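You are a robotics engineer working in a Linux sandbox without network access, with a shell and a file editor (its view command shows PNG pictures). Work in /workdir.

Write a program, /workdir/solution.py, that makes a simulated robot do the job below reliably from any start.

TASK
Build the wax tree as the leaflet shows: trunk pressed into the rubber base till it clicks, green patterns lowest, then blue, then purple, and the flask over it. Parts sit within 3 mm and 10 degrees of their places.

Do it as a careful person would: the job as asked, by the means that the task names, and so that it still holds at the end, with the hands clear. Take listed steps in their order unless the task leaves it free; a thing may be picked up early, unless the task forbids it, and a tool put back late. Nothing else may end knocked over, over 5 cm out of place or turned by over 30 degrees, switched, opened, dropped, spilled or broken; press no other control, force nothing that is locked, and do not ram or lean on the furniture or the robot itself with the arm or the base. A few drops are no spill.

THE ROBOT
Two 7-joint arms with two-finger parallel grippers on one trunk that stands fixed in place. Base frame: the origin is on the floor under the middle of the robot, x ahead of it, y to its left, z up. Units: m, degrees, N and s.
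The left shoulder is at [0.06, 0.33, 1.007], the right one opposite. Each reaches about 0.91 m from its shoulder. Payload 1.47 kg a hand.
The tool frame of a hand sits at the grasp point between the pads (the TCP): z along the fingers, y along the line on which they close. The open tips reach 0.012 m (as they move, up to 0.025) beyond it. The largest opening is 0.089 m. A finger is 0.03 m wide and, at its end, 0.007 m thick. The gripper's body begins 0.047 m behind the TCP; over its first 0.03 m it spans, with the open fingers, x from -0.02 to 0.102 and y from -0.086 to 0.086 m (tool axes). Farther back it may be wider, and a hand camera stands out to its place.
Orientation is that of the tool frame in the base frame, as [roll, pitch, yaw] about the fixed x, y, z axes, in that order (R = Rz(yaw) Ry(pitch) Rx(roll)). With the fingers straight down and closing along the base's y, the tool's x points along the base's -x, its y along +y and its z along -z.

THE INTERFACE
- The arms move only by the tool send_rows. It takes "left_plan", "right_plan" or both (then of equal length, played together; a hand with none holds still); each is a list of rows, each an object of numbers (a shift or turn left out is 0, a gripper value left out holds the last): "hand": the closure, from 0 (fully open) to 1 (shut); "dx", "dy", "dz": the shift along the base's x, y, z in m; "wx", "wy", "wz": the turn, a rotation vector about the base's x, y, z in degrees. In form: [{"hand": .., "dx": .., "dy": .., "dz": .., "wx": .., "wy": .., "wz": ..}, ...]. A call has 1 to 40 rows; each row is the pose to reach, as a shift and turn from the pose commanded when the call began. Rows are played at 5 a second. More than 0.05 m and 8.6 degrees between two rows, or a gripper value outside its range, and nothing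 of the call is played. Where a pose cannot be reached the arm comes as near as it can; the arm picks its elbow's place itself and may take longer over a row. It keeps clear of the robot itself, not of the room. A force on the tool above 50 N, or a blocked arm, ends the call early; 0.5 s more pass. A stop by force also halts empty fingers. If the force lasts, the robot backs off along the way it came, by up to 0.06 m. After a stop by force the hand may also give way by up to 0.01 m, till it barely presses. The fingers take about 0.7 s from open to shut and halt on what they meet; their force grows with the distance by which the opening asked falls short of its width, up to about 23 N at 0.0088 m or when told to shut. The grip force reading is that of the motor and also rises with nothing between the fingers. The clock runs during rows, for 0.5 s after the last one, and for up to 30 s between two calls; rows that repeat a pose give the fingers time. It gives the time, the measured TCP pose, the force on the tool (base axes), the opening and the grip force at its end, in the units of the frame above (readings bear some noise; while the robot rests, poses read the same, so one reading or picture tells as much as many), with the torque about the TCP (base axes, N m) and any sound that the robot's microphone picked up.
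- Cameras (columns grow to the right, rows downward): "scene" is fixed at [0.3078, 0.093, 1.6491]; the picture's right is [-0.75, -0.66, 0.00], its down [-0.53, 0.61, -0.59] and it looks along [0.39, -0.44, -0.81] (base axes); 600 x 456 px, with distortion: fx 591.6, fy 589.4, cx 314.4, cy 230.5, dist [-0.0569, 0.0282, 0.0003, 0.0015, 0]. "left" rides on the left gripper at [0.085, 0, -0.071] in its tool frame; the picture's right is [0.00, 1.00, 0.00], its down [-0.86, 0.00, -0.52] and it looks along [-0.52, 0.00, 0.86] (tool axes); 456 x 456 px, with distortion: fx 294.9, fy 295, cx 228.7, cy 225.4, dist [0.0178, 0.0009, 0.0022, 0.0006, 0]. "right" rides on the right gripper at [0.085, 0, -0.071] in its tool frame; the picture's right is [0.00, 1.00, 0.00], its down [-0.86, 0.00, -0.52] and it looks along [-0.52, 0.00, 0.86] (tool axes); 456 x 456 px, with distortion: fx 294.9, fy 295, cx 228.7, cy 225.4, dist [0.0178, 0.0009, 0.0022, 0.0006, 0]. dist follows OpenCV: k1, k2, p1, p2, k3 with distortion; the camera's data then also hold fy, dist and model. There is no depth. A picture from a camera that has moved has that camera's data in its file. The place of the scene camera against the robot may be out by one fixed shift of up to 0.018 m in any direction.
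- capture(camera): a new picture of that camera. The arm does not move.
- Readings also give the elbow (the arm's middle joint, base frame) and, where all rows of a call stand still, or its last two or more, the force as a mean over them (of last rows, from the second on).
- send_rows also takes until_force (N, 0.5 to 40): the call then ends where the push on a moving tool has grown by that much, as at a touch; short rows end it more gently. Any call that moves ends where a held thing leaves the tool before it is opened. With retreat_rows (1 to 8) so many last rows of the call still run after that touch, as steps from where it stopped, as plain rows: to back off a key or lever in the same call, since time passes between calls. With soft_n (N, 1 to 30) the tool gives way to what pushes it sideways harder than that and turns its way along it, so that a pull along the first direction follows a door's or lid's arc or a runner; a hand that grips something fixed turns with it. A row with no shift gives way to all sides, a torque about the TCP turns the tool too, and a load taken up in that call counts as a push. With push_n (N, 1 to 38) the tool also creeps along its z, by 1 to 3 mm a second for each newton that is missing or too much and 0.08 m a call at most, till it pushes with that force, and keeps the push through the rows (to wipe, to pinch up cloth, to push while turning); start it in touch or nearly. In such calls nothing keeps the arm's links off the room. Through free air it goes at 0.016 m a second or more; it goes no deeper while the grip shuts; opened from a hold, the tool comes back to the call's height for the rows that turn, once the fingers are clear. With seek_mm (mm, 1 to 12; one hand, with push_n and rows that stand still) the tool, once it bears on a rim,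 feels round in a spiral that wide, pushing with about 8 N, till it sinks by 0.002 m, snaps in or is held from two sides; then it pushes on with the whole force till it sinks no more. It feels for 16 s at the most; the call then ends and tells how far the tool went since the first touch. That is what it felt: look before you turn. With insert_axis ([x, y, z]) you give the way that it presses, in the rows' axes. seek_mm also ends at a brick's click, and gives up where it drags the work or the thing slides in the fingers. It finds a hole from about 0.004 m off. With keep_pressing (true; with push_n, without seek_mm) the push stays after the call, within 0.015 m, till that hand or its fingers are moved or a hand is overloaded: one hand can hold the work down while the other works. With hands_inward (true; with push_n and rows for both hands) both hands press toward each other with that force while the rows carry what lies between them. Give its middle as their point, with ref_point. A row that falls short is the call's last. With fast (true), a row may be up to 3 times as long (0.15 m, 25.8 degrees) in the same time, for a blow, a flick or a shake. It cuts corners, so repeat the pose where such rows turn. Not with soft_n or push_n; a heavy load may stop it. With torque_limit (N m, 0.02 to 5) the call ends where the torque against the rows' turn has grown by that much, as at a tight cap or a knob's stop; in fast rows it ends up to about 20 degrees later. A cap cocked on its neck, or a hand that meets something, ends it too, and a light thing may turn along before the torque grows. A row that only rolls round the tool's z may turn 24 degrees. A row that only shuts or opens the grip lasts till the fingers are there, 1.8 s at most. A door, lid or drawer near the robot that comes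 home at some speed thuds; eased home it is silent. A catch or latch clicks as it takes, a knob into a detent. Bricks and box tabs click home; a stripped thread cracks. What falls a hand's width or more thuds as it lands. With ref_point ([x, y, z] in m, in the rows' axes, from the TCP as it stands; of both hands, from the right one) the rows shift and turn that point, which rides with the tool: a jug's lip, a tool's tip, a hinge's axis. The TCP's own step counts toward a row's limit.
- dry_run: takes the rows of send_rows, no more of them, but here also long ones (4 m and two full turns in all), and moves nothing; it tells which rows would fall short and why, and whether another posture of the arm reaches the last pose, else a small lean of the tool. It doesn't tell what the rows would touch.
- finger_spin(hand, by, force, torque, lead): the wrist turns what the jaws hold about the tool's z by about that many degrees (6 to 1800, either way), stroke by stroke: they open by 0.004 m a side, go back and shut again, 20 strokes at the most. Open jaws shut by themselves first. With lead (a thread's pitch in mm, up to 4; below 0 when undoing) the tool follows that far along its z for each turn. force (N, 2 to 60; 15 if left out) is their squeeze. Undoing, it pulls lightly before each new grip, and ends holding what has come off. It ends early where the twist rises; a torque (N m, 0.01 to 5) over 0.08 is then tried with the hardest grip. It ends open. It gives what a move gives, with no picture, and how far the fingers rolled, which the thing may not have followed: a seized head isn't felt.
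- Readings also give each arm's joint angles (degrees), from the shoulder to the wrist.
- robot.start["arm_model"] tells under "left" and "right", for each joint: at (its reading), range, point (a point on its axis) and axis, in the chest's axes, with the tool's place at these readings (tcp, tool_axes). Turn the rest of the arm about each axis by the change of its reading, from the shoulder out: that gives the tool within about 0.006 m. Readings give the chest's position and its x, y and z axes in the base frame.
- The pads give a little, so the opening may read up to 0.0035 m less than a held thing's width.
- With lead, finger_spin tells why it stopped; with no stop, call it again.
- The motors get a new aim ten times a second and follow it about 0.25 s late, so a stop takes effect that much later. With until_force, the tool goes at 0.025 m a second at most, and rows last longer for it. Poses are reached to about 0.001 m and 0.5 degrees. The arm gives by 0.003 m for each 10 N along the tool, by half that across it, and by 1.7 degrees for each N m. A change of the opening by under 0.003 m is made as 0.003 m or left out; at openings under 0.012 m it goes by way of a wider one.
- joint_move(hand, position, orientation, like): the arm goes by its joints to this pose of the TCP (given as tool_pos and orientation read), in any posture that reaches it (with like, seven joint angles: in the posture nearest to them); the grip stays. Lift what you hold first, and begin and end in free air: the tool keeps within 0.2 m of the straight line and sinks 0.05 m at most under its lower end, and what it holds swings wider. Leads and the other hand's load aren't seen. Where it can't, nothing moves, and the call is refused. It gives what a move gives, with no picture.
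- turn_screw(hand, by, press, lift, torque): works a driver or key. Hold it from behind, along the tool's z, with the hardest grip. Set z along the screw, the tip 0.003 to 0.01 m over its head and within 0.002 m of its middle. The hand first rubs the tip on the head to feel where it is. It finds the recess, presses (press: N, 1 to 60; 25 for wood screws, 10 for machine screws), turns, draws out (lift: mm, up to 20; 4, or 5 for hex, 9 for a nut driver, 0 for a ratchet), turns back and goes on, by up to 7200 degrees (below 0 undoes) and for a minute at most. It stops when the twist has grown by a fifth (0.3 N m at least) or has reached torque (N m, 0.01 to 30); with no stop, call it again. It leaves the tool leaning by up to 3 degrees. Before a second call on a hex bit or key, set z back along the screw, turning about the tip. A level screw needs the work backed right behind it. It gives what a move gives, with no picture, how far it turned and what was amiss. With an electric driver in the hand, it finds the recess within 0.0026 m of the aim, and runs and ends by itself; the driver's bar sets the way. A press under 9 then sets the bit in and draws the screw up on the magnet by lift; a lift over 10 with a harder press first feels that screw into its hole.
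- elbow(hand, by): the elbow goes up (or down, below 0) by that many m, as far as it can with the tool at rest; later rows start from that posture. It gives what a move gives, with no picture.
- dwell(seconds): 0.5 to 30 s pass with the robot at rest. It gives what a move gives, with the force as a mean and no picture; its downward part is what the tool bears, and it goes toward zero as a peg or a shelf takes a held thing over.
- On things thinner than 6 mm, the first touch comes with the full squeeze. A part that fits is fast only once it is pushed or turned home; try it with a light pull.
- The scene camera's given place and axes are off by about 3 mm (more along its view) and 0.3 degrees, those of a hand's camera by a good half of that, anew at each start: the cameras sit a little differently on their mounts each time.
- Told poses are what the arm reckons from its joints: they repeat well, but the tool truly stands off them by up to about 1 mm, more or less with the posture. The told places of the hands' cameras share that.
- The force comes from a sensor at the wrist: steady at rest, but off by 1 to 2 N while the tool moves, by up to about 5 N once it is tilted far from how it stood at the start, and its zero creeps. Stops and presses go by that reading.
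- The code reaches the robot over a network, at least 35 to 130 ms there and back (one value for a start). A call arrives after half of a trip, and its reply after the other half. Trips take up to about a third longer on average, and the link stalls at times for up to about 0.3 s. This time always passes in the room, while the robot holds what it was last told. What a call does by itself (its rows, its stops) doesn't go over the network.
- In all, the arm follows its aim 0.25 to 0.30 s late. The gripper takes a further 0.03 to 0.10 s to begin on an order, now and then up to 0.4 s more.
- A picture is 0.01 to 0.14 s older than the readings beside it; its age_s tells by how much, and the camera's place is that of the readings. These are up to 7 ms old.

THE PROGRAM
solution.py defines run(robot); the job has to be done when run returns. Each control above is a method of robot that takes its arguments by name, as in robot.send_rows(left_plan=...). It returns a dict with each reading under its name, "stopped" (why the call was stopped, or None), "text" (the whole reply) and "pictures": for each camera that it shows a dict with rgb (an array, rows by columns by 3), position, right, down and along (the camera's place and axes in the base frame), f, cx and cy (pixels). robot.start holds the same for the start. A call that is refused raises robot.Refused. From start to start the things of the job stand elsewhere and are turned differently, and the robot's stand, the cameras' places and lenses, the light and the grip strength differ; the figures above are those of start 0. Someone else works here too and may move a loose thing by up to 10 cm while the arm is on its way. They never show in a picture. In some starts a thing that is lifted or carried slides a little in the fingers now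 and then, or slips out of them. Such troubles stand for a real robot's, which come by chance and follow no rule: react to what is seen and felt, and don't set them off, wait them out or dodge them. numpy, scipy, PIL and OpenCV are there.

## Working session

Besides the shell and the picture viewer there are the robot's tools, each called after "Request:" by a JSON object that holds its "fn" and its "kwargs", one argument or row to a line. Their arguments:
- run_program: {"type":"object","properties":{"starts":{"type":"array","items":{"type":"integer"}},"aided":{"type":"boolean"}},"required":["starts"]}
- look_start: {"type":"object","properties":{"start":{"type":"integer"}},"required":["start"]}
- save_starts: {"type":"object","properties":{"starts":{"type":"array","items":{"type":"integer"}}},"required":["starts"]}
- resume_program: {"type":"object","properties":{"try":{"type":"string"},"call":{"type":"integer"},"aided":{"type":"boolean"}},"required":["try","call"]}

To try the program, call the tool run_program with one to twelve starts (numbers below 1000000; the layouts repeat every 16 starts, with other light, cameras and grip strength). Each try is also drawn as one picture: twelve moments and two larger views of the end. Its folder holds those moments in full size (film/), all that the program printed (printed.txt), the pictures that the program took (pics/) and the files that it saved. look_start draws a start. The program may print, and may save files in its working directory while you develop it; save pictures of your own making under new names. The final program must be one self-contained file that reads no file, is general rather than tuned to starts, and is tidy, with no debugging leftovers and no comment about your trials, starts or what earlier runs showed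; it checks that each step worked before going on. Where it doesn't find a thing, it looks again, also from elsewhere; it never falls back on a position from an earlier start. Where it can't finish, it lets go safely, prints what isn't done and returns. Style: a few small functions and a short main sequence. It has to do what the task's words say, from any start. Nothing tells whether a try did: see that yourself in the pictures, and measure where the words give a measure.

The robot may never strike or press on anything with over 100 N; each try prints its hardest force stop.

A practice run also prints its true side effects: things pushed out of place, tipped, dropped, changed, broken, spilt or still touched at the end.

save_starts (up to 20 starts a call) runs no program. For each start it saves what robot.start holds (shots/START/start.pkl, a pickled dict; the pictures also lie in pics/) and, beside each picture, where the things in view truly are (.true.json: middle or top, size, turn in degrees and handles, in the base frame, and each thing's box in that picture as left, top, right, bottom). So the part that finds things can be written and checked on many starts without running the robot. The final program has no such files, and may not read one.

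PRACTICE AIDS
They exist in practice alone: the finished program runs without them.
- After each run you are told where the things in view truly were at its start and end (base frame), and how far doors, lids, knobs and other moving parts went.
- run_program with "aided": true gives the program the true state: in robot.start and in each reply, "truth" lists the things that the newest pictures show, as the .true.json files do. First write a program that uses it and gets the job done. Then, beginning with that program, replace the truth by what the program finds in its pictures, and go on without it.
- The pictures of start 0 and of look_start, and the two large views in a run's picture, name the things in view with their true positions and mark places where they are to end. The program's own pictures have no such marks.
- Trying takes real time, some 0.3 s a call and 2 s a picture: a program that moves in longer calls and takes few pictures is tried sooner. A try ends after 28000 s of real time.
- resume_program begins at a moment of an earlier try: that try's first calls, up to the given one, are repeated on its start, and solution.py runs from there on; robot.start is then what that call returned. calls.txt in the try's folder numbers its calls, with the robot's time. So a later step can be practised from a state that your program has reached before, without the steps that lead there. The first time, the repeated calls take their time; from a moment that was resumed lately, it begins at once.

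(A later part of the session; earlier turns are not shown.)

View /workdir/v/m.png

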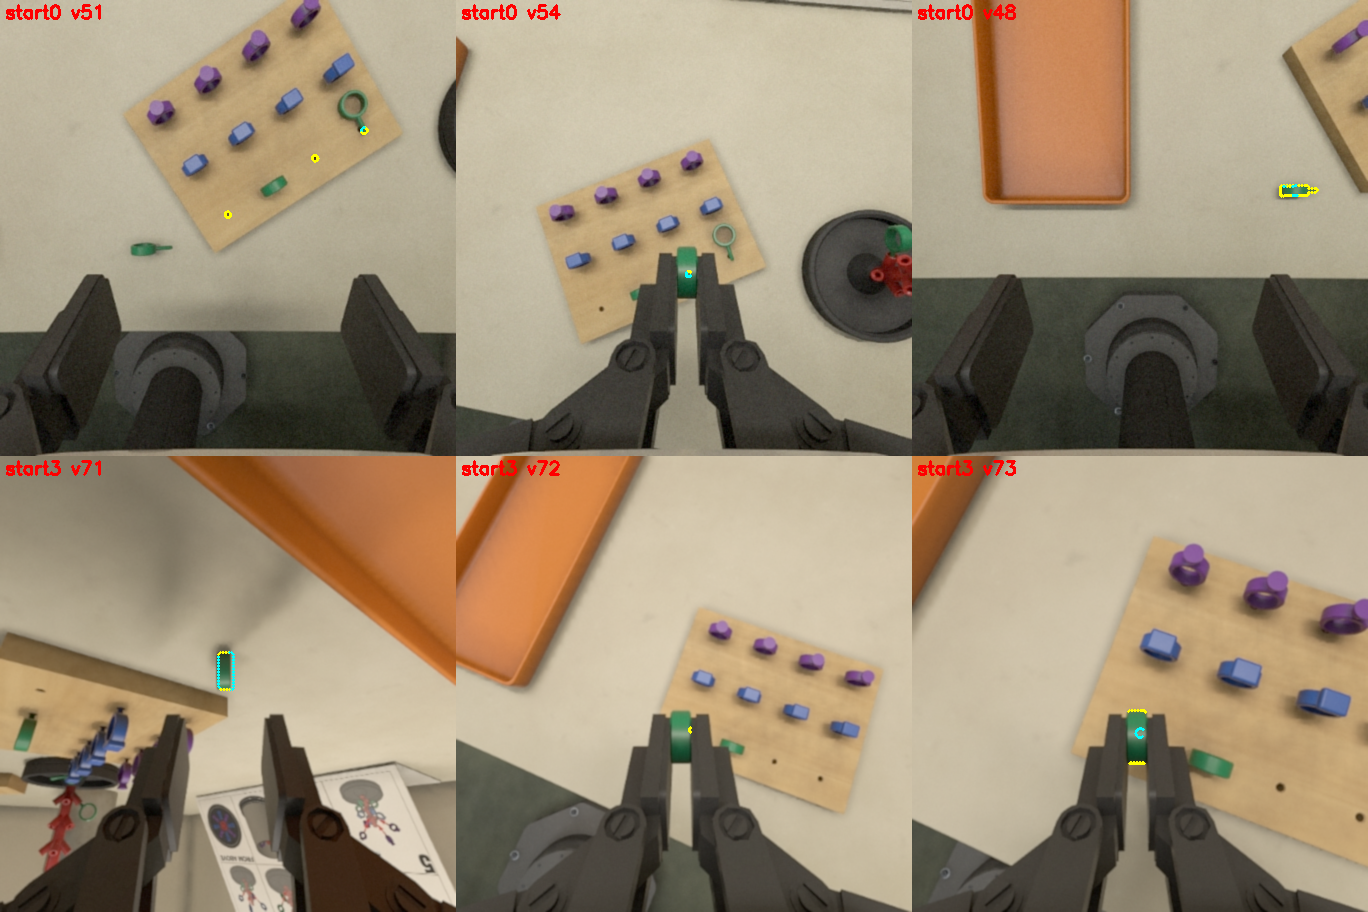

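```bash
cd /workdir/dev && wc -l p1.py p2.py rig.py dbg.py && cat p1.py
```

```text
  299 p1.py
  550 p2.py
   28 rig.py
   65 dbg.py
  942 total
"""Builds the wax tree with the right hand, guided by that hand's camera.

Poses are 4x4 matrices, lengths are in metres and angles in degrees. A part's own frame has its
origin at its foot and z along its axis; the rubber base shares the frame of the trunk that sits in it.
Poses are measured by fitting the parts' outlines to pictures.
"""
from collections import namedtuple
from contextlib import suppress
from functools import partial
from itertools import product

import cv2
import numpy as np
from numpy.linalg import inv, norm
from scipy.spatial.transform import Rotation

MM, CELL = 0.001, 0.002
UP = np.array([0.0, 0.0, 1.0])
TABLE = 0.74
GRID = np.dstack(np.broadcast_arrays(*np.mgrid[0.40:1.0:CELL, -0.92:0.20:CELL], TABLE))


# ---------------------------------------------------------------- poses

def shift(x=0.0, y=0.0, z=0.0):
    pose = np.eye(4)
    pose[:3, 3] = x, y, z
    return pose


def turn(x=0.0, y=0.0, z=0.0):
    pose = np.eye(4)
    pose[:3, :3] = Rotation.from_rotvec([x, y, z], degrees=True).as_matrix()
    return pose


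def place(pose):
    return pose[:3, 3]


def turn_of(pose):
    return Rotation.from_matrix(pose[:3, :3]).as_rotvec(degrees=True)


def apply(pose, points):
    return np.asarray(points) @ pose[:3, :3].T + pose[:3, 3]


def bearing(vector):
    return np.degrees(np.arctan2(vector[1], vector[0]))


def wrap(angle, period=360, near=0):
    return (angle - near + period / 2) % period - period / 2 + near


def tilt(pose):
    return np.degrees(np.arccos(np.clip(pose[2, 2], -1, 1)))


def upright(pose):
    return shift(*place(pose)) @ turn(z=bearing(pose[:, 0]))


def at_height(pose, height):
    return shift(z=TABLE + height - pose[2, 3]) @ pose


def tool_at(point, yaw, lean=0):
    """Fingers down with the camera on the side `yaw`, then leaned so that they point that way."""
    return shift(*point) @ turn(z=yaw) @ turn(y=-lean) @ turn(x=180)


# ---------------------------------------------------------------- the parts

# A model is a list of shapes: convex solids seen by their outline, and lines with their dark side to the left.
Shape = namedtuple("Shape", "tone solids lines", defaults=((), ()))


def lathe(*profile, sides=24):
    """The corners of a solid of revolution, from (radius, height) pairs in mm."""
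    a = np.arange(sides) * 2 * np.pi / sides
    return np.vstack([np.c_[r * np.cos(a), r * np.sin(a), np.full(sides, z)] for r, z in profile]) * MM


def box(*spans):
    return np.array(list(product(*spans))) * MM


def ring(radius):
    band = lathe((radius - 0.75, -3.9), (radius, -3.15), (radius, 3.15), (radius - 0.75, 3.9), sides=40)
    return apply(shift(z=RING_HEIGHT) @ turn(x=90), band)


def socket(tier, k):
    """The pose, in the trunk's frame, of the pattern that sits in socket k of a tier."""
    return turn(z=90 * k + 45 * (tier != 1)) @ shift(z=0.019 + 0.027 * tier) @ turn(y=45) @ shift(z=0.011)


def finger_lines():
    """The straight edges of the fully open fingers, in the tool frame."""
    ends = np.array([[(-14.4, 44.5, -22), (-14.4, 44.5, 5)], [(-10, 44.5, 10.8), (10, 44.5, 10.8)],
                     [(14.9, 47, 10.9), (14.9, 50.5, 10.9)], [(15.9, 51.5, 7), (15.9, 51.5, -1)]]) * MM
    mirrored = ends[:, ::-1] * [1, -1, 1]
    return [np.linspace(b, a, 16) for a, b in np.vstack([ends, mirrored])]


def finger_solids(opening):
    y = opening / 2 / MM
    z = 25 - 13 * (y / 44.5) ** 2
    pad = box((-16, 16), (y, y + 8), (z - 45, z))
    link = np.vstack([box((-12, 12), (y, y + 23), (z - 35,)), box((-16, 16), (y / 2, y + 60), (-60,))])
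    return [solid * [1, side, 1] for solid in (pad, box((-11, 11), (y, y + 13), (z - 45, z - 5)), link)
            for side in (1, -1)]


TIERS = ("green", "blue", "purple")
RING_HEIGHT, STEM_DEPTH, BLOCK_FLOOR = 0.024, 0.010, 0.006
TRUNK_HEIGHT, PEG_DEPTH, PEG_FLOOR, HOLDER_FLOOR = 0.108, 0.013, 0.012, 0.007
BASE_RIM, BASE_FLOOR, FLASK_HEIGHT = 0.020, 0.008, 0.130

STEM = lathe((1.2, 0), (2, 0.8), (2, 14), sides=12)
BODIES = {"green": [ring(10.22)],
          "blue": [ring(10.38), box((-6.2, 6.2), (-5.05, 5.05), (33.1, 35.9))],
          "purple": [ring(10.36), lathe((3.6, 34), (5.05, 38.6), (4, 39.5))]}
PLANTED = {colour: [Shape(colour, body)] for colour, body in BODIES.items()}
PATTERN = {colour: [Shape(colour, body + [STEM])] for colour, body in BODIES.items()}
TUBES = [apply(socket(tier, k), lathe((4.2, -7), (4.2, 10))) for tier in range(3) for k in range(4)]
TRUNK = [Shape("red", [lathe((6, 13), (6, 105), (4.5, 108))] + TUBES)]
BASE = [Shape("black", [lathe((58, -12), (58, 8), (51, 8), sides=90)])]
PEG_HOLE = [Shape("black", lines=[apply(turn(z=90 * k), np.linspace((3.9, -3, 13), (3.9, 3, 13), 20) * MM)
                                  for k in range(4)])]
STEM_HOLE = [Shape("black", lines=[lathe((2.4, 10))])]
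FLASK_RIM = [Shape("steel", lines=[lathe((49, 130), sides=180)])]
FLASK = FLASK_RIM + [Shape("steel", lines=[lathe((49, 0), sides=90)[::-1]])]
FINGERS = [Shape("black", lines=finger_lines())]
HUES = {"red": (4, 19), "green": (142, 48), "blue": (222, 26), "purple": (286, 36)}
CONTRASTS = {"black": 2.0, "steel": 6.0}


# ---------------------------------------------------------------- seeing

def hull(pixels):
    """The corner indices of the outline of a convex solid, and the outward normals of its sides."""
    corners = cv2.convexHull(pixels.astype(np.float32), returnPoints=False)[:, 0]
    sides = pixels[np.roll(corners, -1)] - pixels[corners]
    return corners, sides[:, ::-1] * [1, -1] / (norm(sides, axis=1, keepdims=True) + 1e-9)


def covered(pixels, solid_pixels):
    corners, normals = hull(solid_pixels)
    return (pixels @ normals.T < (normals * solid_pixels[corners]).sum(1)).all(-1)


def sample(image, pixels):
    return cv2.remap(image, pixels.astype(np.float32), None, cv2.INTER_LINEAR, borderMode=cv2.BORDER_REPLICATE)


def camera_pose(picture):
    pose = shift(*picture["position"])
    pose[:3, :3] = Rotation.from_matrix(np.c_[picture["right"], picture["down"], picture["along"]]).as_matrix()
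    return pose


class View:
    """A picture, the pose of its camera, and the pose and opening of the hand that carries it."""

    def __init__(self, picture, camera, tool, opening):
        self.camera = camera
        self.focal = np.array([picture["f"], picture.get("fy", picture["f"])])
        self.centre = np.array([picture["cx"], picture["cy"]])
        self.lens = picture.get("dist", np.zeros(5))
        self.rgb = cv2.GaussianBlur(np.asarray(picture["rgb"], np.float32), (0, 0), 0.5)
        self.tones = {}
        self.clear = np.zeros(self.rgb.shape[:2], np.float32)
        self.clear[4:-16, 4:-4] = 1
        self.hide([apply(tool, solid) for solid in finger_solids(opening)], 0)

    def hide(self, solids, margin=4):
        """Leaves out what lies behind these solids or within some pixels of them."""
        for pixels in map(self.project, solids):
            corners = pixels[hull(pixels)[0]].round().astype(np.int32)
            cv2.fillConvexPoly(self.clear, corners, 0)
            cv2.polylines(self.clear, [corners], True, 0, 2 * margin + 1)
        return self

    def project(self, points):
        q = (points - place(self.camera)) @ self.camera[:3, :3]
        depth = np.maximum(q[..., 2], 0.01)
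        x, y = np.clip(q[..., 0] / depth, -3, 3), np.clip(q[..., 1] / depth, -3, 3)
        k1, k2, p1, p2, k3 = self.lens
        r = np.minimum(x * x + y * y, 2)
        scale = 1 + r * (k1 + r * (k2 + r * k3)) + 2 * (p1 * y + p2 * x)
        return np.stack([x * scale + p2 * r, y * scale + p1 * r], -1) * self.focal + self.centre

    def tone(self, name):
        """An image that is about 1 higher on things of this tone than beside them."""
        if name not in self.tones:
            if name in HUES:
                hue, saturation, value = cv2.split(cv2.cvtColor(self.rgb, cv2.COLOR_RGB2HSV))
                middle, width = HUES[name]
                fit = np.minimum((width - abs(wrap(hue - middle))) / 5, (saturation * value - 5) / 8)
                self.tones[name] = np.clip(np.minimum(fit, (saturation - 0.15) / 0.12), 0, 1)
            else:
                self.tones[name] = -CONTRASTS[name] * np.log(self.rgb.mean(2) + 12)
        return self.tones[name]

    def plan(self, image, height):
        """An image laid onto the grid at a height over the table; what can't be seen is NaN."""
        pixels = self.project(GRID + UP * height)
        plan = sample(image, pixels)
        plan[sample(self.clear, pixels) < 0.5] = np.nan
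        return plan

    def spots(self, tone, height, inner, outer):
        """Places where a tone fills the inner radius (mm) and not the outer one, the clearest first."""
        level, votes = self.plan(self.tone(tone), height), 0
        for way in lathe((1 / CELL, 0), sides=32)[:, :2]:
            within, beyond = (np.roll(level, (way * radius).round().astype(int), (0, 1)) for radius in (inner, outer))
            votes += np.nan_to_num(np.clip(within - beyond, 0, 1)) / 32
        votes = cv2.GaussianBlur(votes, (0, 0), 1)
        peaks = (votes == cv2.dilate(votes, np.ones((19, 19)))) & (votes > 0.15)
        return GRID[peaks][np.argsort(-votes[peaks])]

    def outline(self, shape, pose):
        """Points on the visible outline of a shape, in its own frame, and their outward normals in the picture."""
        points, normals = [], []
        solids = [self.project(apply(pose, solid)) for solid in shape.solids]
        for solid, pixels in zip(shape.solids, solids):
            corners, sides = hull(pixels)
            loop = np.append(corners, corners[0])
            way = np.r_[0, np.cumsum(norm(np.diff(pixels[loop], axis=0), axis=1))]
            stations = np.linspace(0, way[-1], min(int(way[-1] / 1.5), 200), endpoint=False)
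            points.append(np.stack([np.interp(stations, way, axis) for axis in solid[loop].T], 1))
            normals.append(sides[np.searchsorted(way, stations, "right") - 1])
        for line in shape.lines:
            along = np.gradient(self.project(apply(pose, line)), axis=0)
            points.append(line)
            normals.append(along[:, ::-1] * [-1, 1] / (norm(along, axis=1, keepdims=True) + 1e-9))
        points, normals = np.vstack(points), np.vstack(normals)
        if not len(points):
            return points, normals
        probes = self.project(apply(pose, points))[:, None] + normals[:, None] * np.array([[0.2], [3.0], [5.0]])
        free = sample(self.clear, probes).min(1) > 0.5
        for pixels in solids:
            free &= ~covered(probes[:, :2], pixels).any(1)
        return points[free], normals[free]

    def edges(self, shape, pose, reach):
        """Outline points, their normals, the edges found within `reach` pixels of them, and how sure those are."""
        points, normals = self.outline(shape, pose)
        pixels = self.project(apply(pose, points))
        if not len(points):
            return points, normals, pixels, np.zeros(0)
        steps = np.arange(-reach - 2, reach + 2.1, 0.5)
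        lines = pixels[:, None] + normals[:, None] * steps[:, None]
        tone, rgb = sample(self.tone(shape.tone), lines), sample(self.rgb, lines)
        drop = np.clip(tone[:, :-8] - tone[:, 8:], 0, 1)
        slope = norm(rgb[:, 2:-6] - rgb[:, 6:-2], axis=2)
        best = np.argmax(drop * np.sqrt(slope) / (1 + 0.5 * (steps[4:-4] / reach) ** 2), axis=1)
        pixels = pixels + normals * steps[best + 4, None]
        across = sample(self.rgb, pixels[:, None] + normals[:, None] * np.arange(-1.75, 2, 0.5)[:, None])
        contrast = across[:, 0] - across[:, -1]
        inside = ((across - across[:, -1:]) * contrast[:, None]).sum(2) / ((contrast ** 2).sum(1)[:, None] + 1)
        pixels = pixels + normals * (np.clip(inside, 0, 1).sum(1) / 2 - 2)[:, None]
        return points, normals, pixels, np.clip(2 * drop[np.arange(len(best)), best] - 0.5, 0, 1)


def fit(views, model, guess, slack, reaches=(14, 10, 6, 3, 2), pivot=0.0):
    """Fits a model's pose to pictures; gives the pose and the share of the outline that lies on edges.

    slack is how far the guess may be off, along and about its own axes (mm, degrees), at the height `pivot`.
    """
    def posed(x):
        move = x * slack
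        return guess @ shift(*(move[:3] * MM + UP * pivot)) @ turn(*move[3:]) @ shift(z=-pivot)

    def misses(x):
        pose = posed(x)
        return np.concatenate([((view.project(apply(pose, points)) - pixels) * normals).sum(1)
                               for view, points, normals, pixels, _ in found])

    x = np.zeros(6)
    for reach in reaches:
        found = [(view, *view.edges(shape, posed(x), reach)) for view in views for shape in model]
        sure = np.concatenate([edges[-1] for edges in found])
        if sure.sum() < 8:
            return guess, 0.0
        miss, start = misses(x), x
        jacobian = np.stack([(misses(x + step) - miss) * 100 for step in np.eye(6) / 100], 1)
        for _ in range(4):
            weight = sure / (1 + ((miss + jacobian @ (x - start)) * 3 / reach) ** 2) * (3 / reach) ** 2
            lever = jacobian.T * weight
            x = np.linalg.solve(lever @ jacobian + np.eye(6), lever @ (jacobian @ start - miss))
    return posed(x), float(np.mean(sure * (abs(misses(x)) < 1)))


def best_fit(views, model, guesses, slack, **options):
    return max((fit(views, model, guess, slack, **options) for guess in guesses), key=lambda result: result[1])
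```

```bash
cd /workdir/dev && sed -n 1,420p p2.py
```

```text
# ---------------------------------------------------------------- the arm

SHOULDER = np.array([0.06, -0.33, 1.007])
CLEARANCE, SURVEY_HEIGHT = 0.185, 0.38
SHUT, WIDE = 0.002, 0.0895
# Boxes round a finger, its link and the hand's body: spans along the tool's axes, y counted from the pad.
HAND = np.array([[(-15, 15), (0, 12), (-20, 24)], [(-14, 14), (0, 35), (-50, -10)],
                 [(-22, 112), (-45, 60), (-300, -42)], [(-42, 0), (-45, 35), (-300, -75)]]) * MM


class Setback(Exception):
    """A step did not work out."""


def rows_for(way, spin, step):
    count = int(np.clip(np.ceil(max(norm(way) / step, norm(spin) / 8)), 1, 38))
    return [dict(zip(("dx", "dy", "dz", "wx", "wy", "wz"), (np.r_[way, spin] * min(i / count, 1)).tolist()))
            for i in range(1, count + 2)]


def stretch(point):
    return norm((point - SHOULDER)[..., :2], axis=-1)


def swivel(direction, point):
    """The angle between a direction and the one in which the arm reaches out to a point."""
    return bearing(direction) - bearing(point - SHOULDER)


def spare_reach(tool):
    """By how much the arm could stretch beyond a pose of the tool."""
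    wrist = apply(tool, UP * -0.247) - SHOULDER
    return 0.643 - np.hypot(wrist @ tool[:3, 2], norm(np.cross(wrist, tool[:3, 2])) - 0.076)


def spare_room(tool, opening, obstacles):
    """How far the hand stays from the nearest of some points."""
    points = apply(inv(tool), obstacles)[:, None]
    points[..., 1] = abs(points[..., 1]) - opening / 2
    return np.maximum(HAND[..., 0] - points, points - HAND[..., 1]).max(2).min()


class Arm:
    """The right arm and its camera; `aim` is the pose last commanded and `tool` the one last measured."""

    def __init__(self, robot):
        self.robot = robot
        self.note(robot.start)
        self.aim = self.tool
        self.mount = inv(self.tool) @ camera_pose(robot.start["pictures"]["right"])
        self.taken_at, self.misses = None, 0

    def note(self, reply):
        self.tool = shift(*reply["right_tool_pos"])
        self.tool[:3, :3] = Rotation.from_euler("xyz", reply["right_orientation"], degrees=True).as_matrix()
        self.opening, self.force = reply["right_gripper_width"], np.array(reply["right_force"])
        self.heard = reply.get("heard") or ""
        return bool(reply["stopped"])

    def look(self):
        picture = self.robot.capture(camera="right")["pictures"]["right"]
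        return View(picture, self.tool @ self.mount, self.tool, self.opening)

    def grip(self, opening):
        if abs(opening - self.opening) > 0.002:
            self.note(self.robot.send_rows(right_plan=[{"hand": max(1 - opening / WIDE, 0)}] * 3))

    def move(self, goal, step=0.04, **stop):
        """Goes straight to a pose, never turning the wrist through its stop; tells whether it was halted."""
        swing = bearing(goal[:, 0]) - bearing(self.aim[:, 0])
        start, way, opening = self.aim, place(goal) - place(self.aim), self.opening
        if abs(swing) > 150:
            halfway = shift(*(place(start) + way / 2)) @ turn(z=swing / 2) @ shift(*-place(start)) @ start
            return self.move(halfway, step, **stop) or self.move(goal, step, **stop)
        halted = self.note(self.robot.send_rows(right_plan=rows_for(way, turn_of(goal @ inv(start)), step), **stop))
        fell_short = norm(place(self.tool) - place(goal)) > 0.002 + norm(self.force) * 0.0004
        self.aim = self.tool if halted or fell_short else goal
        if self.opening < SHUT < opening:
            raise Setback("a part slipped out of the fingers")
        if halted and stop:
            self.aim = shift(*way * ((place(self.tool) - place(start)) @ way / (way @ way))) @ start
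        return halted

    def rise(self, height=CLEARANCE):
        if self.aim[2, 3] < TABLE + height - 0.002:
            self.move(at_height(self.aim, height))

    def fly(self, goal, height=CLEARANCE):
        """Goes to a pose, or to over it if it lies under the height at which nothing stands."""
        self.rise(height)
        self.move(at_height(goal, max(goal[2, 3] - TABLE, height)))

    def lower(self, goal):
        if self.aim[2, 3] > goal[2, 3] + 0.002 and self.move(goal, until_force=6):
            self.misses += 1
            raise Setback("the hand met something on its way down")

    def peer(self, spot, height=CLEARANCE):
        """Looks straight down on a spot."""
        self.fly(tool_at((spot[0] - 0.03, spot[1], TABLE + height), 0, 25), min(height, CLEARANCE))
        self.grip(WIDE)
        return self.look()

    def survey(self, x, y):
        """Looks down on the table from high up, in a relaxed posture."""
        self.rise(SURVEY_HEIGHT - 0.12)
        self.grip(WIDE)
        goal = tool_at((x, y, TABLE + SURVEY_HEIGHT), 0, 35)
        angles = Rotation.from_matrix(goal[:3, :3]).as_euler("xyz", degrees=True)
        halted = self.note(self.robot.joint_move(hand="right", position=place(goal).tolist(),
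                                                 orientation=angles.tolist(), like=[0, 0, 0, 100, 0, 45, 0]))
        self.aim = self.tool if halted else goal
        return self.look()

    def choose(self, choices, hand_for, obstacles):
        """The first choice whose pose and opening of the hand have reach and room; after a miss, a later one."""
        def merit(choice):
            tool, opening = hand_for(choice)
            spare_twist = (150 - abs(swivel(tool[:, 0], place(tool)))) * MM
            return min(spare_reach(shift(z=0.03) @ tool), spare_twist, spare_room(tool, opening, obstacles), 0.003)

        first = 20 * self.misses % len(choices)
        best = max(choices[first:] + choices[:first], key=merit)
        if merit(best) < -0.008:
            raise Setback("the hand has no room")
        return best


# ---------------------------------------------------------------- finding

# How a thing is looked for: the tone that shows it from afar, at what height on it and between which radii,
# on which side of the table first, and how far from the shoulder at most, which leaves out the leaflet's drawings.
Mark = namedtuple("Mark", "tone height inner outer side reach")
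FALLS = ([turn(z=yaw) @ turn(y=90) @ turn(z=roll) for yaw in range(0, 360, 30) for roll in (0, 90)]
         + [turn(z=yaw) @ turn(y=flip) for yaw in range(0, 180, 45) for flip in (0, 180)])


class Part:
    """A thing of the job: its model, the height of its foot over the table as it stands, and its pose if known."""

    def __init__(self, name, model, foot, mark, slack, hidden=()):
        self.name, self.model, self.foot, self.mark, self.slack, self.hidden = name, model, foot, mark, slack, hidden
        self.pose = self.in_hand = None
        self.views = []

    def sightings(self, arm):
        tone, height, inner, outer, side, reach = self.mark
        for x, y in product((0.62, 0.54), sorted((-0.2, -0.4, -0.6), key=lambda y: abs(y - side))):
            view = arm.survey(x, y).hide(self.hidden)
            spots = view.spots(tone, self.foot + height, inner, outer)
            for spot in np.roll(spots[stretch(spots) < reach][:5], -arm.misses, 0):
                yield view, spot

    def find(self, arm):
        """Finds the part standing upright."""
        for view, spot in self.sightings(arm):
            guesses = [shift(*spot + UP * self.foot) @ turn(z=yaw) for yaw in range(0, 180, 22)]
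            pose, score = best_fit([view], self.model, guesses, [8, 8, 0, 0, 0, 30], reaches=(6, 4, 2, 2))
            if score > 0.65:
                self.pose = pose
                return
        raise Setback(f"no standing {self.name} can be found")

    def examine(self, arm):
        """Finds the part however it stands or lies, from close pictures on several sides."""
        for _, spot in self.sightings(arm):
            top = arm.peer(spot, 0.16).hide(self.hidden)
            cells = np.vstack([spot, GRID[top.plan(top.tone(self.mark.tone), 0.02) > 0.5]])
            for _ in range(4):
                spot = cells[norm(cells - spot, axis=1) < self.mark.height].mean(0)
            views = [top] + [arm.peer(spot[:2] + aside, 0.16).hide(self.hidden)
                             for aside in ((-0.02, 0.13), (-0.13, 0), (-0.02, -0.13))]
            guesses = [shift(*spot + UP * 0.02) @ fall @ shift(z=-self.mark.height) for fall in FALLS]
            pose, score = best_fit(views, self.model, guesses, [8, 8, 8, 15, 15, 15], pivot=self.mark.height)
            if score > 0.5:
                self.pose, self.views = pose, views
                return
        raise Setback(f"no {self.name} can be found")

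    def track(self, view):
        """Follows the part in a new picture."""
        guess = upright(self.pose) if tilt(self.pose) < 5 else self.pose
        self.pose, score = fit(self.views + [view], self.model, guess, self.slack, pivot=self.mark.height)
        if score < 0.42:
            self.pose = None
            raise Setback(f"the {self.name} is no longer where it was")


def bare_spot(view):
    """The middle of the widest patch of bare table within easy reach."""
    colours = np.log(view.plan(view.rgb, 0) + 5)
    bare = norm(colours - np.nanmedian(colours, (0, 1)), axis=2) < 0.25
    room = cv2.distanceTransform(bare.astype(np.uint8), cv2.DIST_L2, 5) * (stretch(GRID) < 0.66)
    return GRID[room == room.max()][0]


def standing_patterns(view):
    """Points on the patterns that a picture shows in their block."""
    height = BLOCK_FLOOR + RING_HEIGHT
    cells = GRID[sum(view.plan(view.tone(colour), height) for colour in TIERS) > 0.8]
    return [cells + UP * (height + rise) for rise in (-0.006, 0.012)]


def solids_of(model, pose):
    return [apply(pose, solid) for shape in model for solid in shape.solids]


def crown(tree, tiers):
    """The solids of the trunk and of the patterns in its lowest tiers."""
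    return sum((solids_of(PATTERN[TIERS[tier]], tree.pose @ socket(tier, k)) for tier in range(tiers) for k in range(4)),
               solids_of(TRUNK, tree.pose))


def surroundings(tree, part, *more):
    return np.vstack([*solids_of(BASE, tree.pose), *part.hidden, *more])


# ---------------------------------------------------------------- handling

# How a held part goes into its seat: the height from which it is aimed, the height at which it enters,
# the force that counts as a touch, how far it may lie off in the hand, and the height at which it is held.
Joint = namedtuple("Joint", "standoff depth force slack pivot")
PEG = Joint(0.035, PEG_DEPTH, 4, [2, 2, 3, 3, 3, 4], TRUNK_HEIGHT)
SOCKET = Joint(0.030, STEM_DEPTH, 2, [3, 0.7, 0.3, 1.5, 2.5, 1], RING_HEIGHT)
BLOCK = Joint(0.030, STEM_DEPTH, 2, [3, 3, 0.2, 4, 4, 5], RING_HEIGHT)
SKIRT = Joint(0.130, BASE_RIM - BASE_FLOOR, 4, [3, 3, 2, 2, 2, 0], FLASK_HEIGHT)
NUDGES = np.array([(0, 0), (0, 0), (0, 1), (0, -1), (1, 0), (-1, 0), (1.4, 1.4), (-1.4, -1.4), (1.4, -1.4),
                   (-1.4, 1.4)]) * MM
LEANS = (-30, 0, 30)


def take(arm, part, grip_for, opening, back=UP * 0.03, lift=1.0):
    """Grips a part, coming from `back` of the grip, and lifts it by a share of that way."""
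    arm.fly(shift(*back) @ grip_for(part.pose))
    arm.grip(opening)
    arm.lower(shift(*back) @ grip_for(part.pose))
    part.track(arm.look())
    goal = grip_for(part.pose)
    arm.move(shift(*back * 0.8) @ goal)
    if arm.move(goal, 0.003, until_force=5):
        arm.move(shift(z=0.0015) @ arm.aim)
    arrived = norm(place(arm.tool) - place(goal)) < 0.006
    if arrived:
        arm.grip(0)
    if not arrived or arm.opening < SHUT:
        arm.misses += 1
        arm.move(shift(*back) @ goal, 0.01)
        raise Setback(f"the fingers didn't get the {part.name}")
    part.in_hand, arm.taken_at, arm.misses = inv(arm.tool) @ part.pose, arm.aim, 0
    arm.move(shift(*back * lift) @ arm.aim, 0.004)


def let_go(arm, way=UP):
    arm.grip(arm.opening + 0.008)
    arm.taken_at = None
    arm.move(shift(*way * 0.035) @ arm.aim, 0.007)


def set_down(arm, goal):
    arm.fly(goal, goal[2, 3] - TABLE + 0.14)
    if not arm.move(shift(z=0.02) @ goal, until_force=6):
        arm.move(shift(z=-0.003) @ goal, MM, until_force=3)
    let_go(arm)


def held_pose(arm, view, part, joint):
    guesses = [arm.tool @ shift(z=0.02) @ turn(y=slide) @ shift(z=-0.02) @ part.in_hand for slide in (0, -12, 12)]
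    results = [fit([view], part.model, guess, joint.slack, (20, 14, 10, 6, 3, 2), joint.pivot) for guess in guesses]
    top_score = max(score for _, score in results)
    if top_score < 0.45:
        raise Setback(f"the {part.name} sits badly in the fingers")
    return next(pose for pose, score in results if score > top_score - 0.08)


def insert(arm, part, joint, host, seat=np.eye(4)):
    """Brings the held part over its seat, a pose in the host's frame, and pushes it in along its axis.

    Where it lands on the seat's rim, the height of that touch tells how far from the camera it really is.
    """
    def tool_for(height, nudge=(0, 0)):
        return host.pose @ seat @ shift(*nudge, height) @ inv(held)

    held, farther = part.in_hand, 0.0
    arm.fly(tool_for(joint.standoff), 0.14 + norm(place(held)))
    host.track(arm.look())
    arm.lower(tool_for(joint.standoff))
    for nudge in NUDGES:
        view = arm.look()
        pose = held_pose(arm, view, part, joint)
        host.track(view)
        sight = place(pose) - place(view.camera)
        held = inv(arm.tool) @ shift(*sight * farther) @ pose
        arm.move(tool_for(joint.standoff - 0.005, nudge))
        if not arm.move(tool_for(joint.depth + 0.005, nudge), 0.005, until_force=joint.force + 1):
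            arm.move(tool_for(-0.004, nudge), 0.0005, until_force=joint.force)
        height = (inv(host.pose @ seat) @ arm.tool @ held)[2, 3]
        if height < joint.depth * 0.55:
            return
        farther += np.clip(joint.depth - 0.0005 - height, -0.003, 0.003) / (sight @ pose[:3, 2])
        arm.move(tool_for(joint.standoff, nudge), 0.008)
    raise Setback(f"the {part.name} won't go in")


def lay_out(arm, part, spot, obstacles):
    """Lays the held part flat on the table, turned so that it is easy to take again."""
    def lying(lean):
        return tool_at(spot, 0, lean) @ part.in_hand

    lean = min(LEANS, key=lambda lean: norm(lying(lean)[2, :3] * [1, 0, 2]))
    tools = [tool_at(spot + UP * 0.024, wrap(head - bearing(lying(lean)[:, 2])), lean)
             for head in (90, -90, 45, -45, 0, 130, -130)]
    set_down(arm, arm.choose(tools, lambda tool: (tool, arm.opening + 0.008), obstacles))


def stand_up(arm, tree, part, joint, host, seats, dip=0.0):
    """Stands a fallen part in the handiest of the host's seats or, if it lies awkwardly, lays it out for the next go.

    It is taken from the side, `dip` deeper than with the very tips, and the hand leans over till it is upright.
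    """
    def grip_for(pose, yaw, lean):
        return tool_at(apply(pose, UP * joint.pivot) - UP * dip, yaw, lean) @ shift(lean / 5.5 * MM, 0, -0.0213)

    def placing(seat):
        return seat @ shift(z=0.003) @ inv(part.in_hand)

    body = solids_of(part.model, part.pose)
    overview = arm.survey(0.62, -0.2).hide([*part.hidden, *body])
    obstacles = surroundings(tree, part, *standing_patterns(overview))
    nearby = surroundings(tree, part, *body, *standing_patterns(part.views.pop(0).hide(body)))
    head = bearing(part.pose[:, 2 if tilt(part.pose) < 102 else 1])
    grips = list(product(wrap(head + np.arange(0, 360, 30)), LEANS, (0.031, 0.058)))
    yaw, lean, opening = arm.choose(grips, lambda grip: (grip_for(part.pose, *grip[:2]), grip[2]), nearby)
    take(arm, part, lambda pose: grip_for(pose, yaw, lean), opening, grip_for(part.pose, yaw, lean)[:3, 2] * -0.055)
    seats = [seat for seat in seats if abs(placing(seat)[2, 1]) < 0.2 and placing(seat)[2, 2] < -0.38
             and placing(seat)[2, 0] > 0 and abs(swivel(placing(seat)[:, 0], place(seat))) < 50]
    if not seats:
        return lay_out(arm, part, bare_spot(overview), obstacles)
    seats.sort(key=lambda seat: abs(swivel(placing(seat)[:, 0], place(seat))))
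    host.pose = arm.choose(seats, lambda seat: (placing(seat), arm.opening + 0.008), obstacles)
    insert(arm, part, joint, host)
    let_go(arm)


# ---------------------------------------------------------------- the job

# Each step does one piece of work and tells whether its goal is reached; `wary` is set once something went wrong.

def calibrate(arm, tree, wary):
    """Corrects the camera's mount by where the open fingers show in its picture."""
    view = arm.survey(0.74, -0.45 if wary else -0.3)
    view.clear[:] = 1
    fingers, score = fit([view], FINGERS, arm.tool, [2, 2, 2, 0, 0, 0], (16, 10, 6, 3, 2))
    if score < 0.7:
        raise Setback("the fingers can't be made out")
    arm.mount = inv(fingers) @ arm.tool @ arm.mount
    return True


def top_grip(pose, period=90, yaw=0):
    return tool_at(apply(pose, UP * (TRUNK_HEIGHT + 0.012)), wrap(bearing(pose[:, 0]), period, yaw))


def peg_seats(arm, tree):
    """The four ways in which the trunk fits the base's square hole; none if the hole is covered."""
    close = tool_at(place(tree.pose) + UP * 0.088, 0)
    arm.fly(close)
    arm.lower(close)
    view = arm.look()
    tree.track(view)
    guesses = [tree.pose @ turn(z=yaw) for yaw in (0, 30, 60)]
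    pose, score = best_fit([view], PEG_HOLE, guesses, [0.5, 0.5, 0, 0, 0, 90], reaches=(3, 3, 2, 2, 2))
    return [pose @ turn(z=90 * k) for k in range(4) if score > 0.7]


def press_home(arm):
    for _ in range(25):
        if "snap" in arm.heard or arm.force[2] > 40:
            break
        arm.move(shift(z=-0.0015) @ arm.aim)
    clicked = "snap" in arm.heard
    arm.move(at_height(arm.aim, arm.tool[2, 3] - TABLE))
    let_go(arm)
    if not clicked:
        raise Setback("the trunk didn't click")


def set_trunk(arm, tree, wary):
    trunk = Part("trunk", TRUNK, HOLDER_FLOOR, Mark("red", 0.058, 4, 28, -0.6, 0.79), [5, 5, 2, 2, 2, 8])
    tree.find(arm)
    (trunk.examine if wary else trunk.find)(arm)
    entered = tilt(trunk.pose) < 20 and norm(place(trunk.pose) - place(tree.pose)) < 0.012
    seats = [] if entered else peg_seats(arm, tree)
    base = Part("base", BASE + PEG_HOLE, PEG_FLOOR, tree.mark, [5, 5, 3, 0, 0, 1])
    if tilt(trunk.pose) > 20:
        return stand_up(arm, tree, trunk, PEG, base, seats, 0.007)
    if not entered and not seats:
        raise Setback("the base's hole can't be made out")
    take(arm, trunk, top_grip, 0.035, lift=not entered)
    if not entered:
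        base.pose = max(seats, key=lambda seat: seat[:3, 0] @ trunk.pose[:3, 0])
        insert(arm, trunk, PEG, base)
    pose = at_height(upright(arm.tool @ trunk.in_hand), PEG_FLOOR)
    press_home(arm)
    tree.pose, tree.model = pose, TRUNK + BASE
    return True


def empty_sockets(arm, tree, tier):
    if tree.pose is None:
        tree.find(arm)
    view = arm.peer(place(tree.pose))
    tree.track(view)
    rings = np.array([apply(tree.pose @ socket(tier, k), [(x * MM, 0, 0.029) for x in range(-6, 7)]) for k in range(4)])
    return list(np.flatnonzero(sample(view.tone(TIERS[tier]), view.project(rings)).mean(1) < 0.4))


def turn_tree(arm, tree, angle, k=0, period=90):
    """Turns the tree by its trunk, gripped across the top tier's socket k, and keeps it within easy reach."""
```

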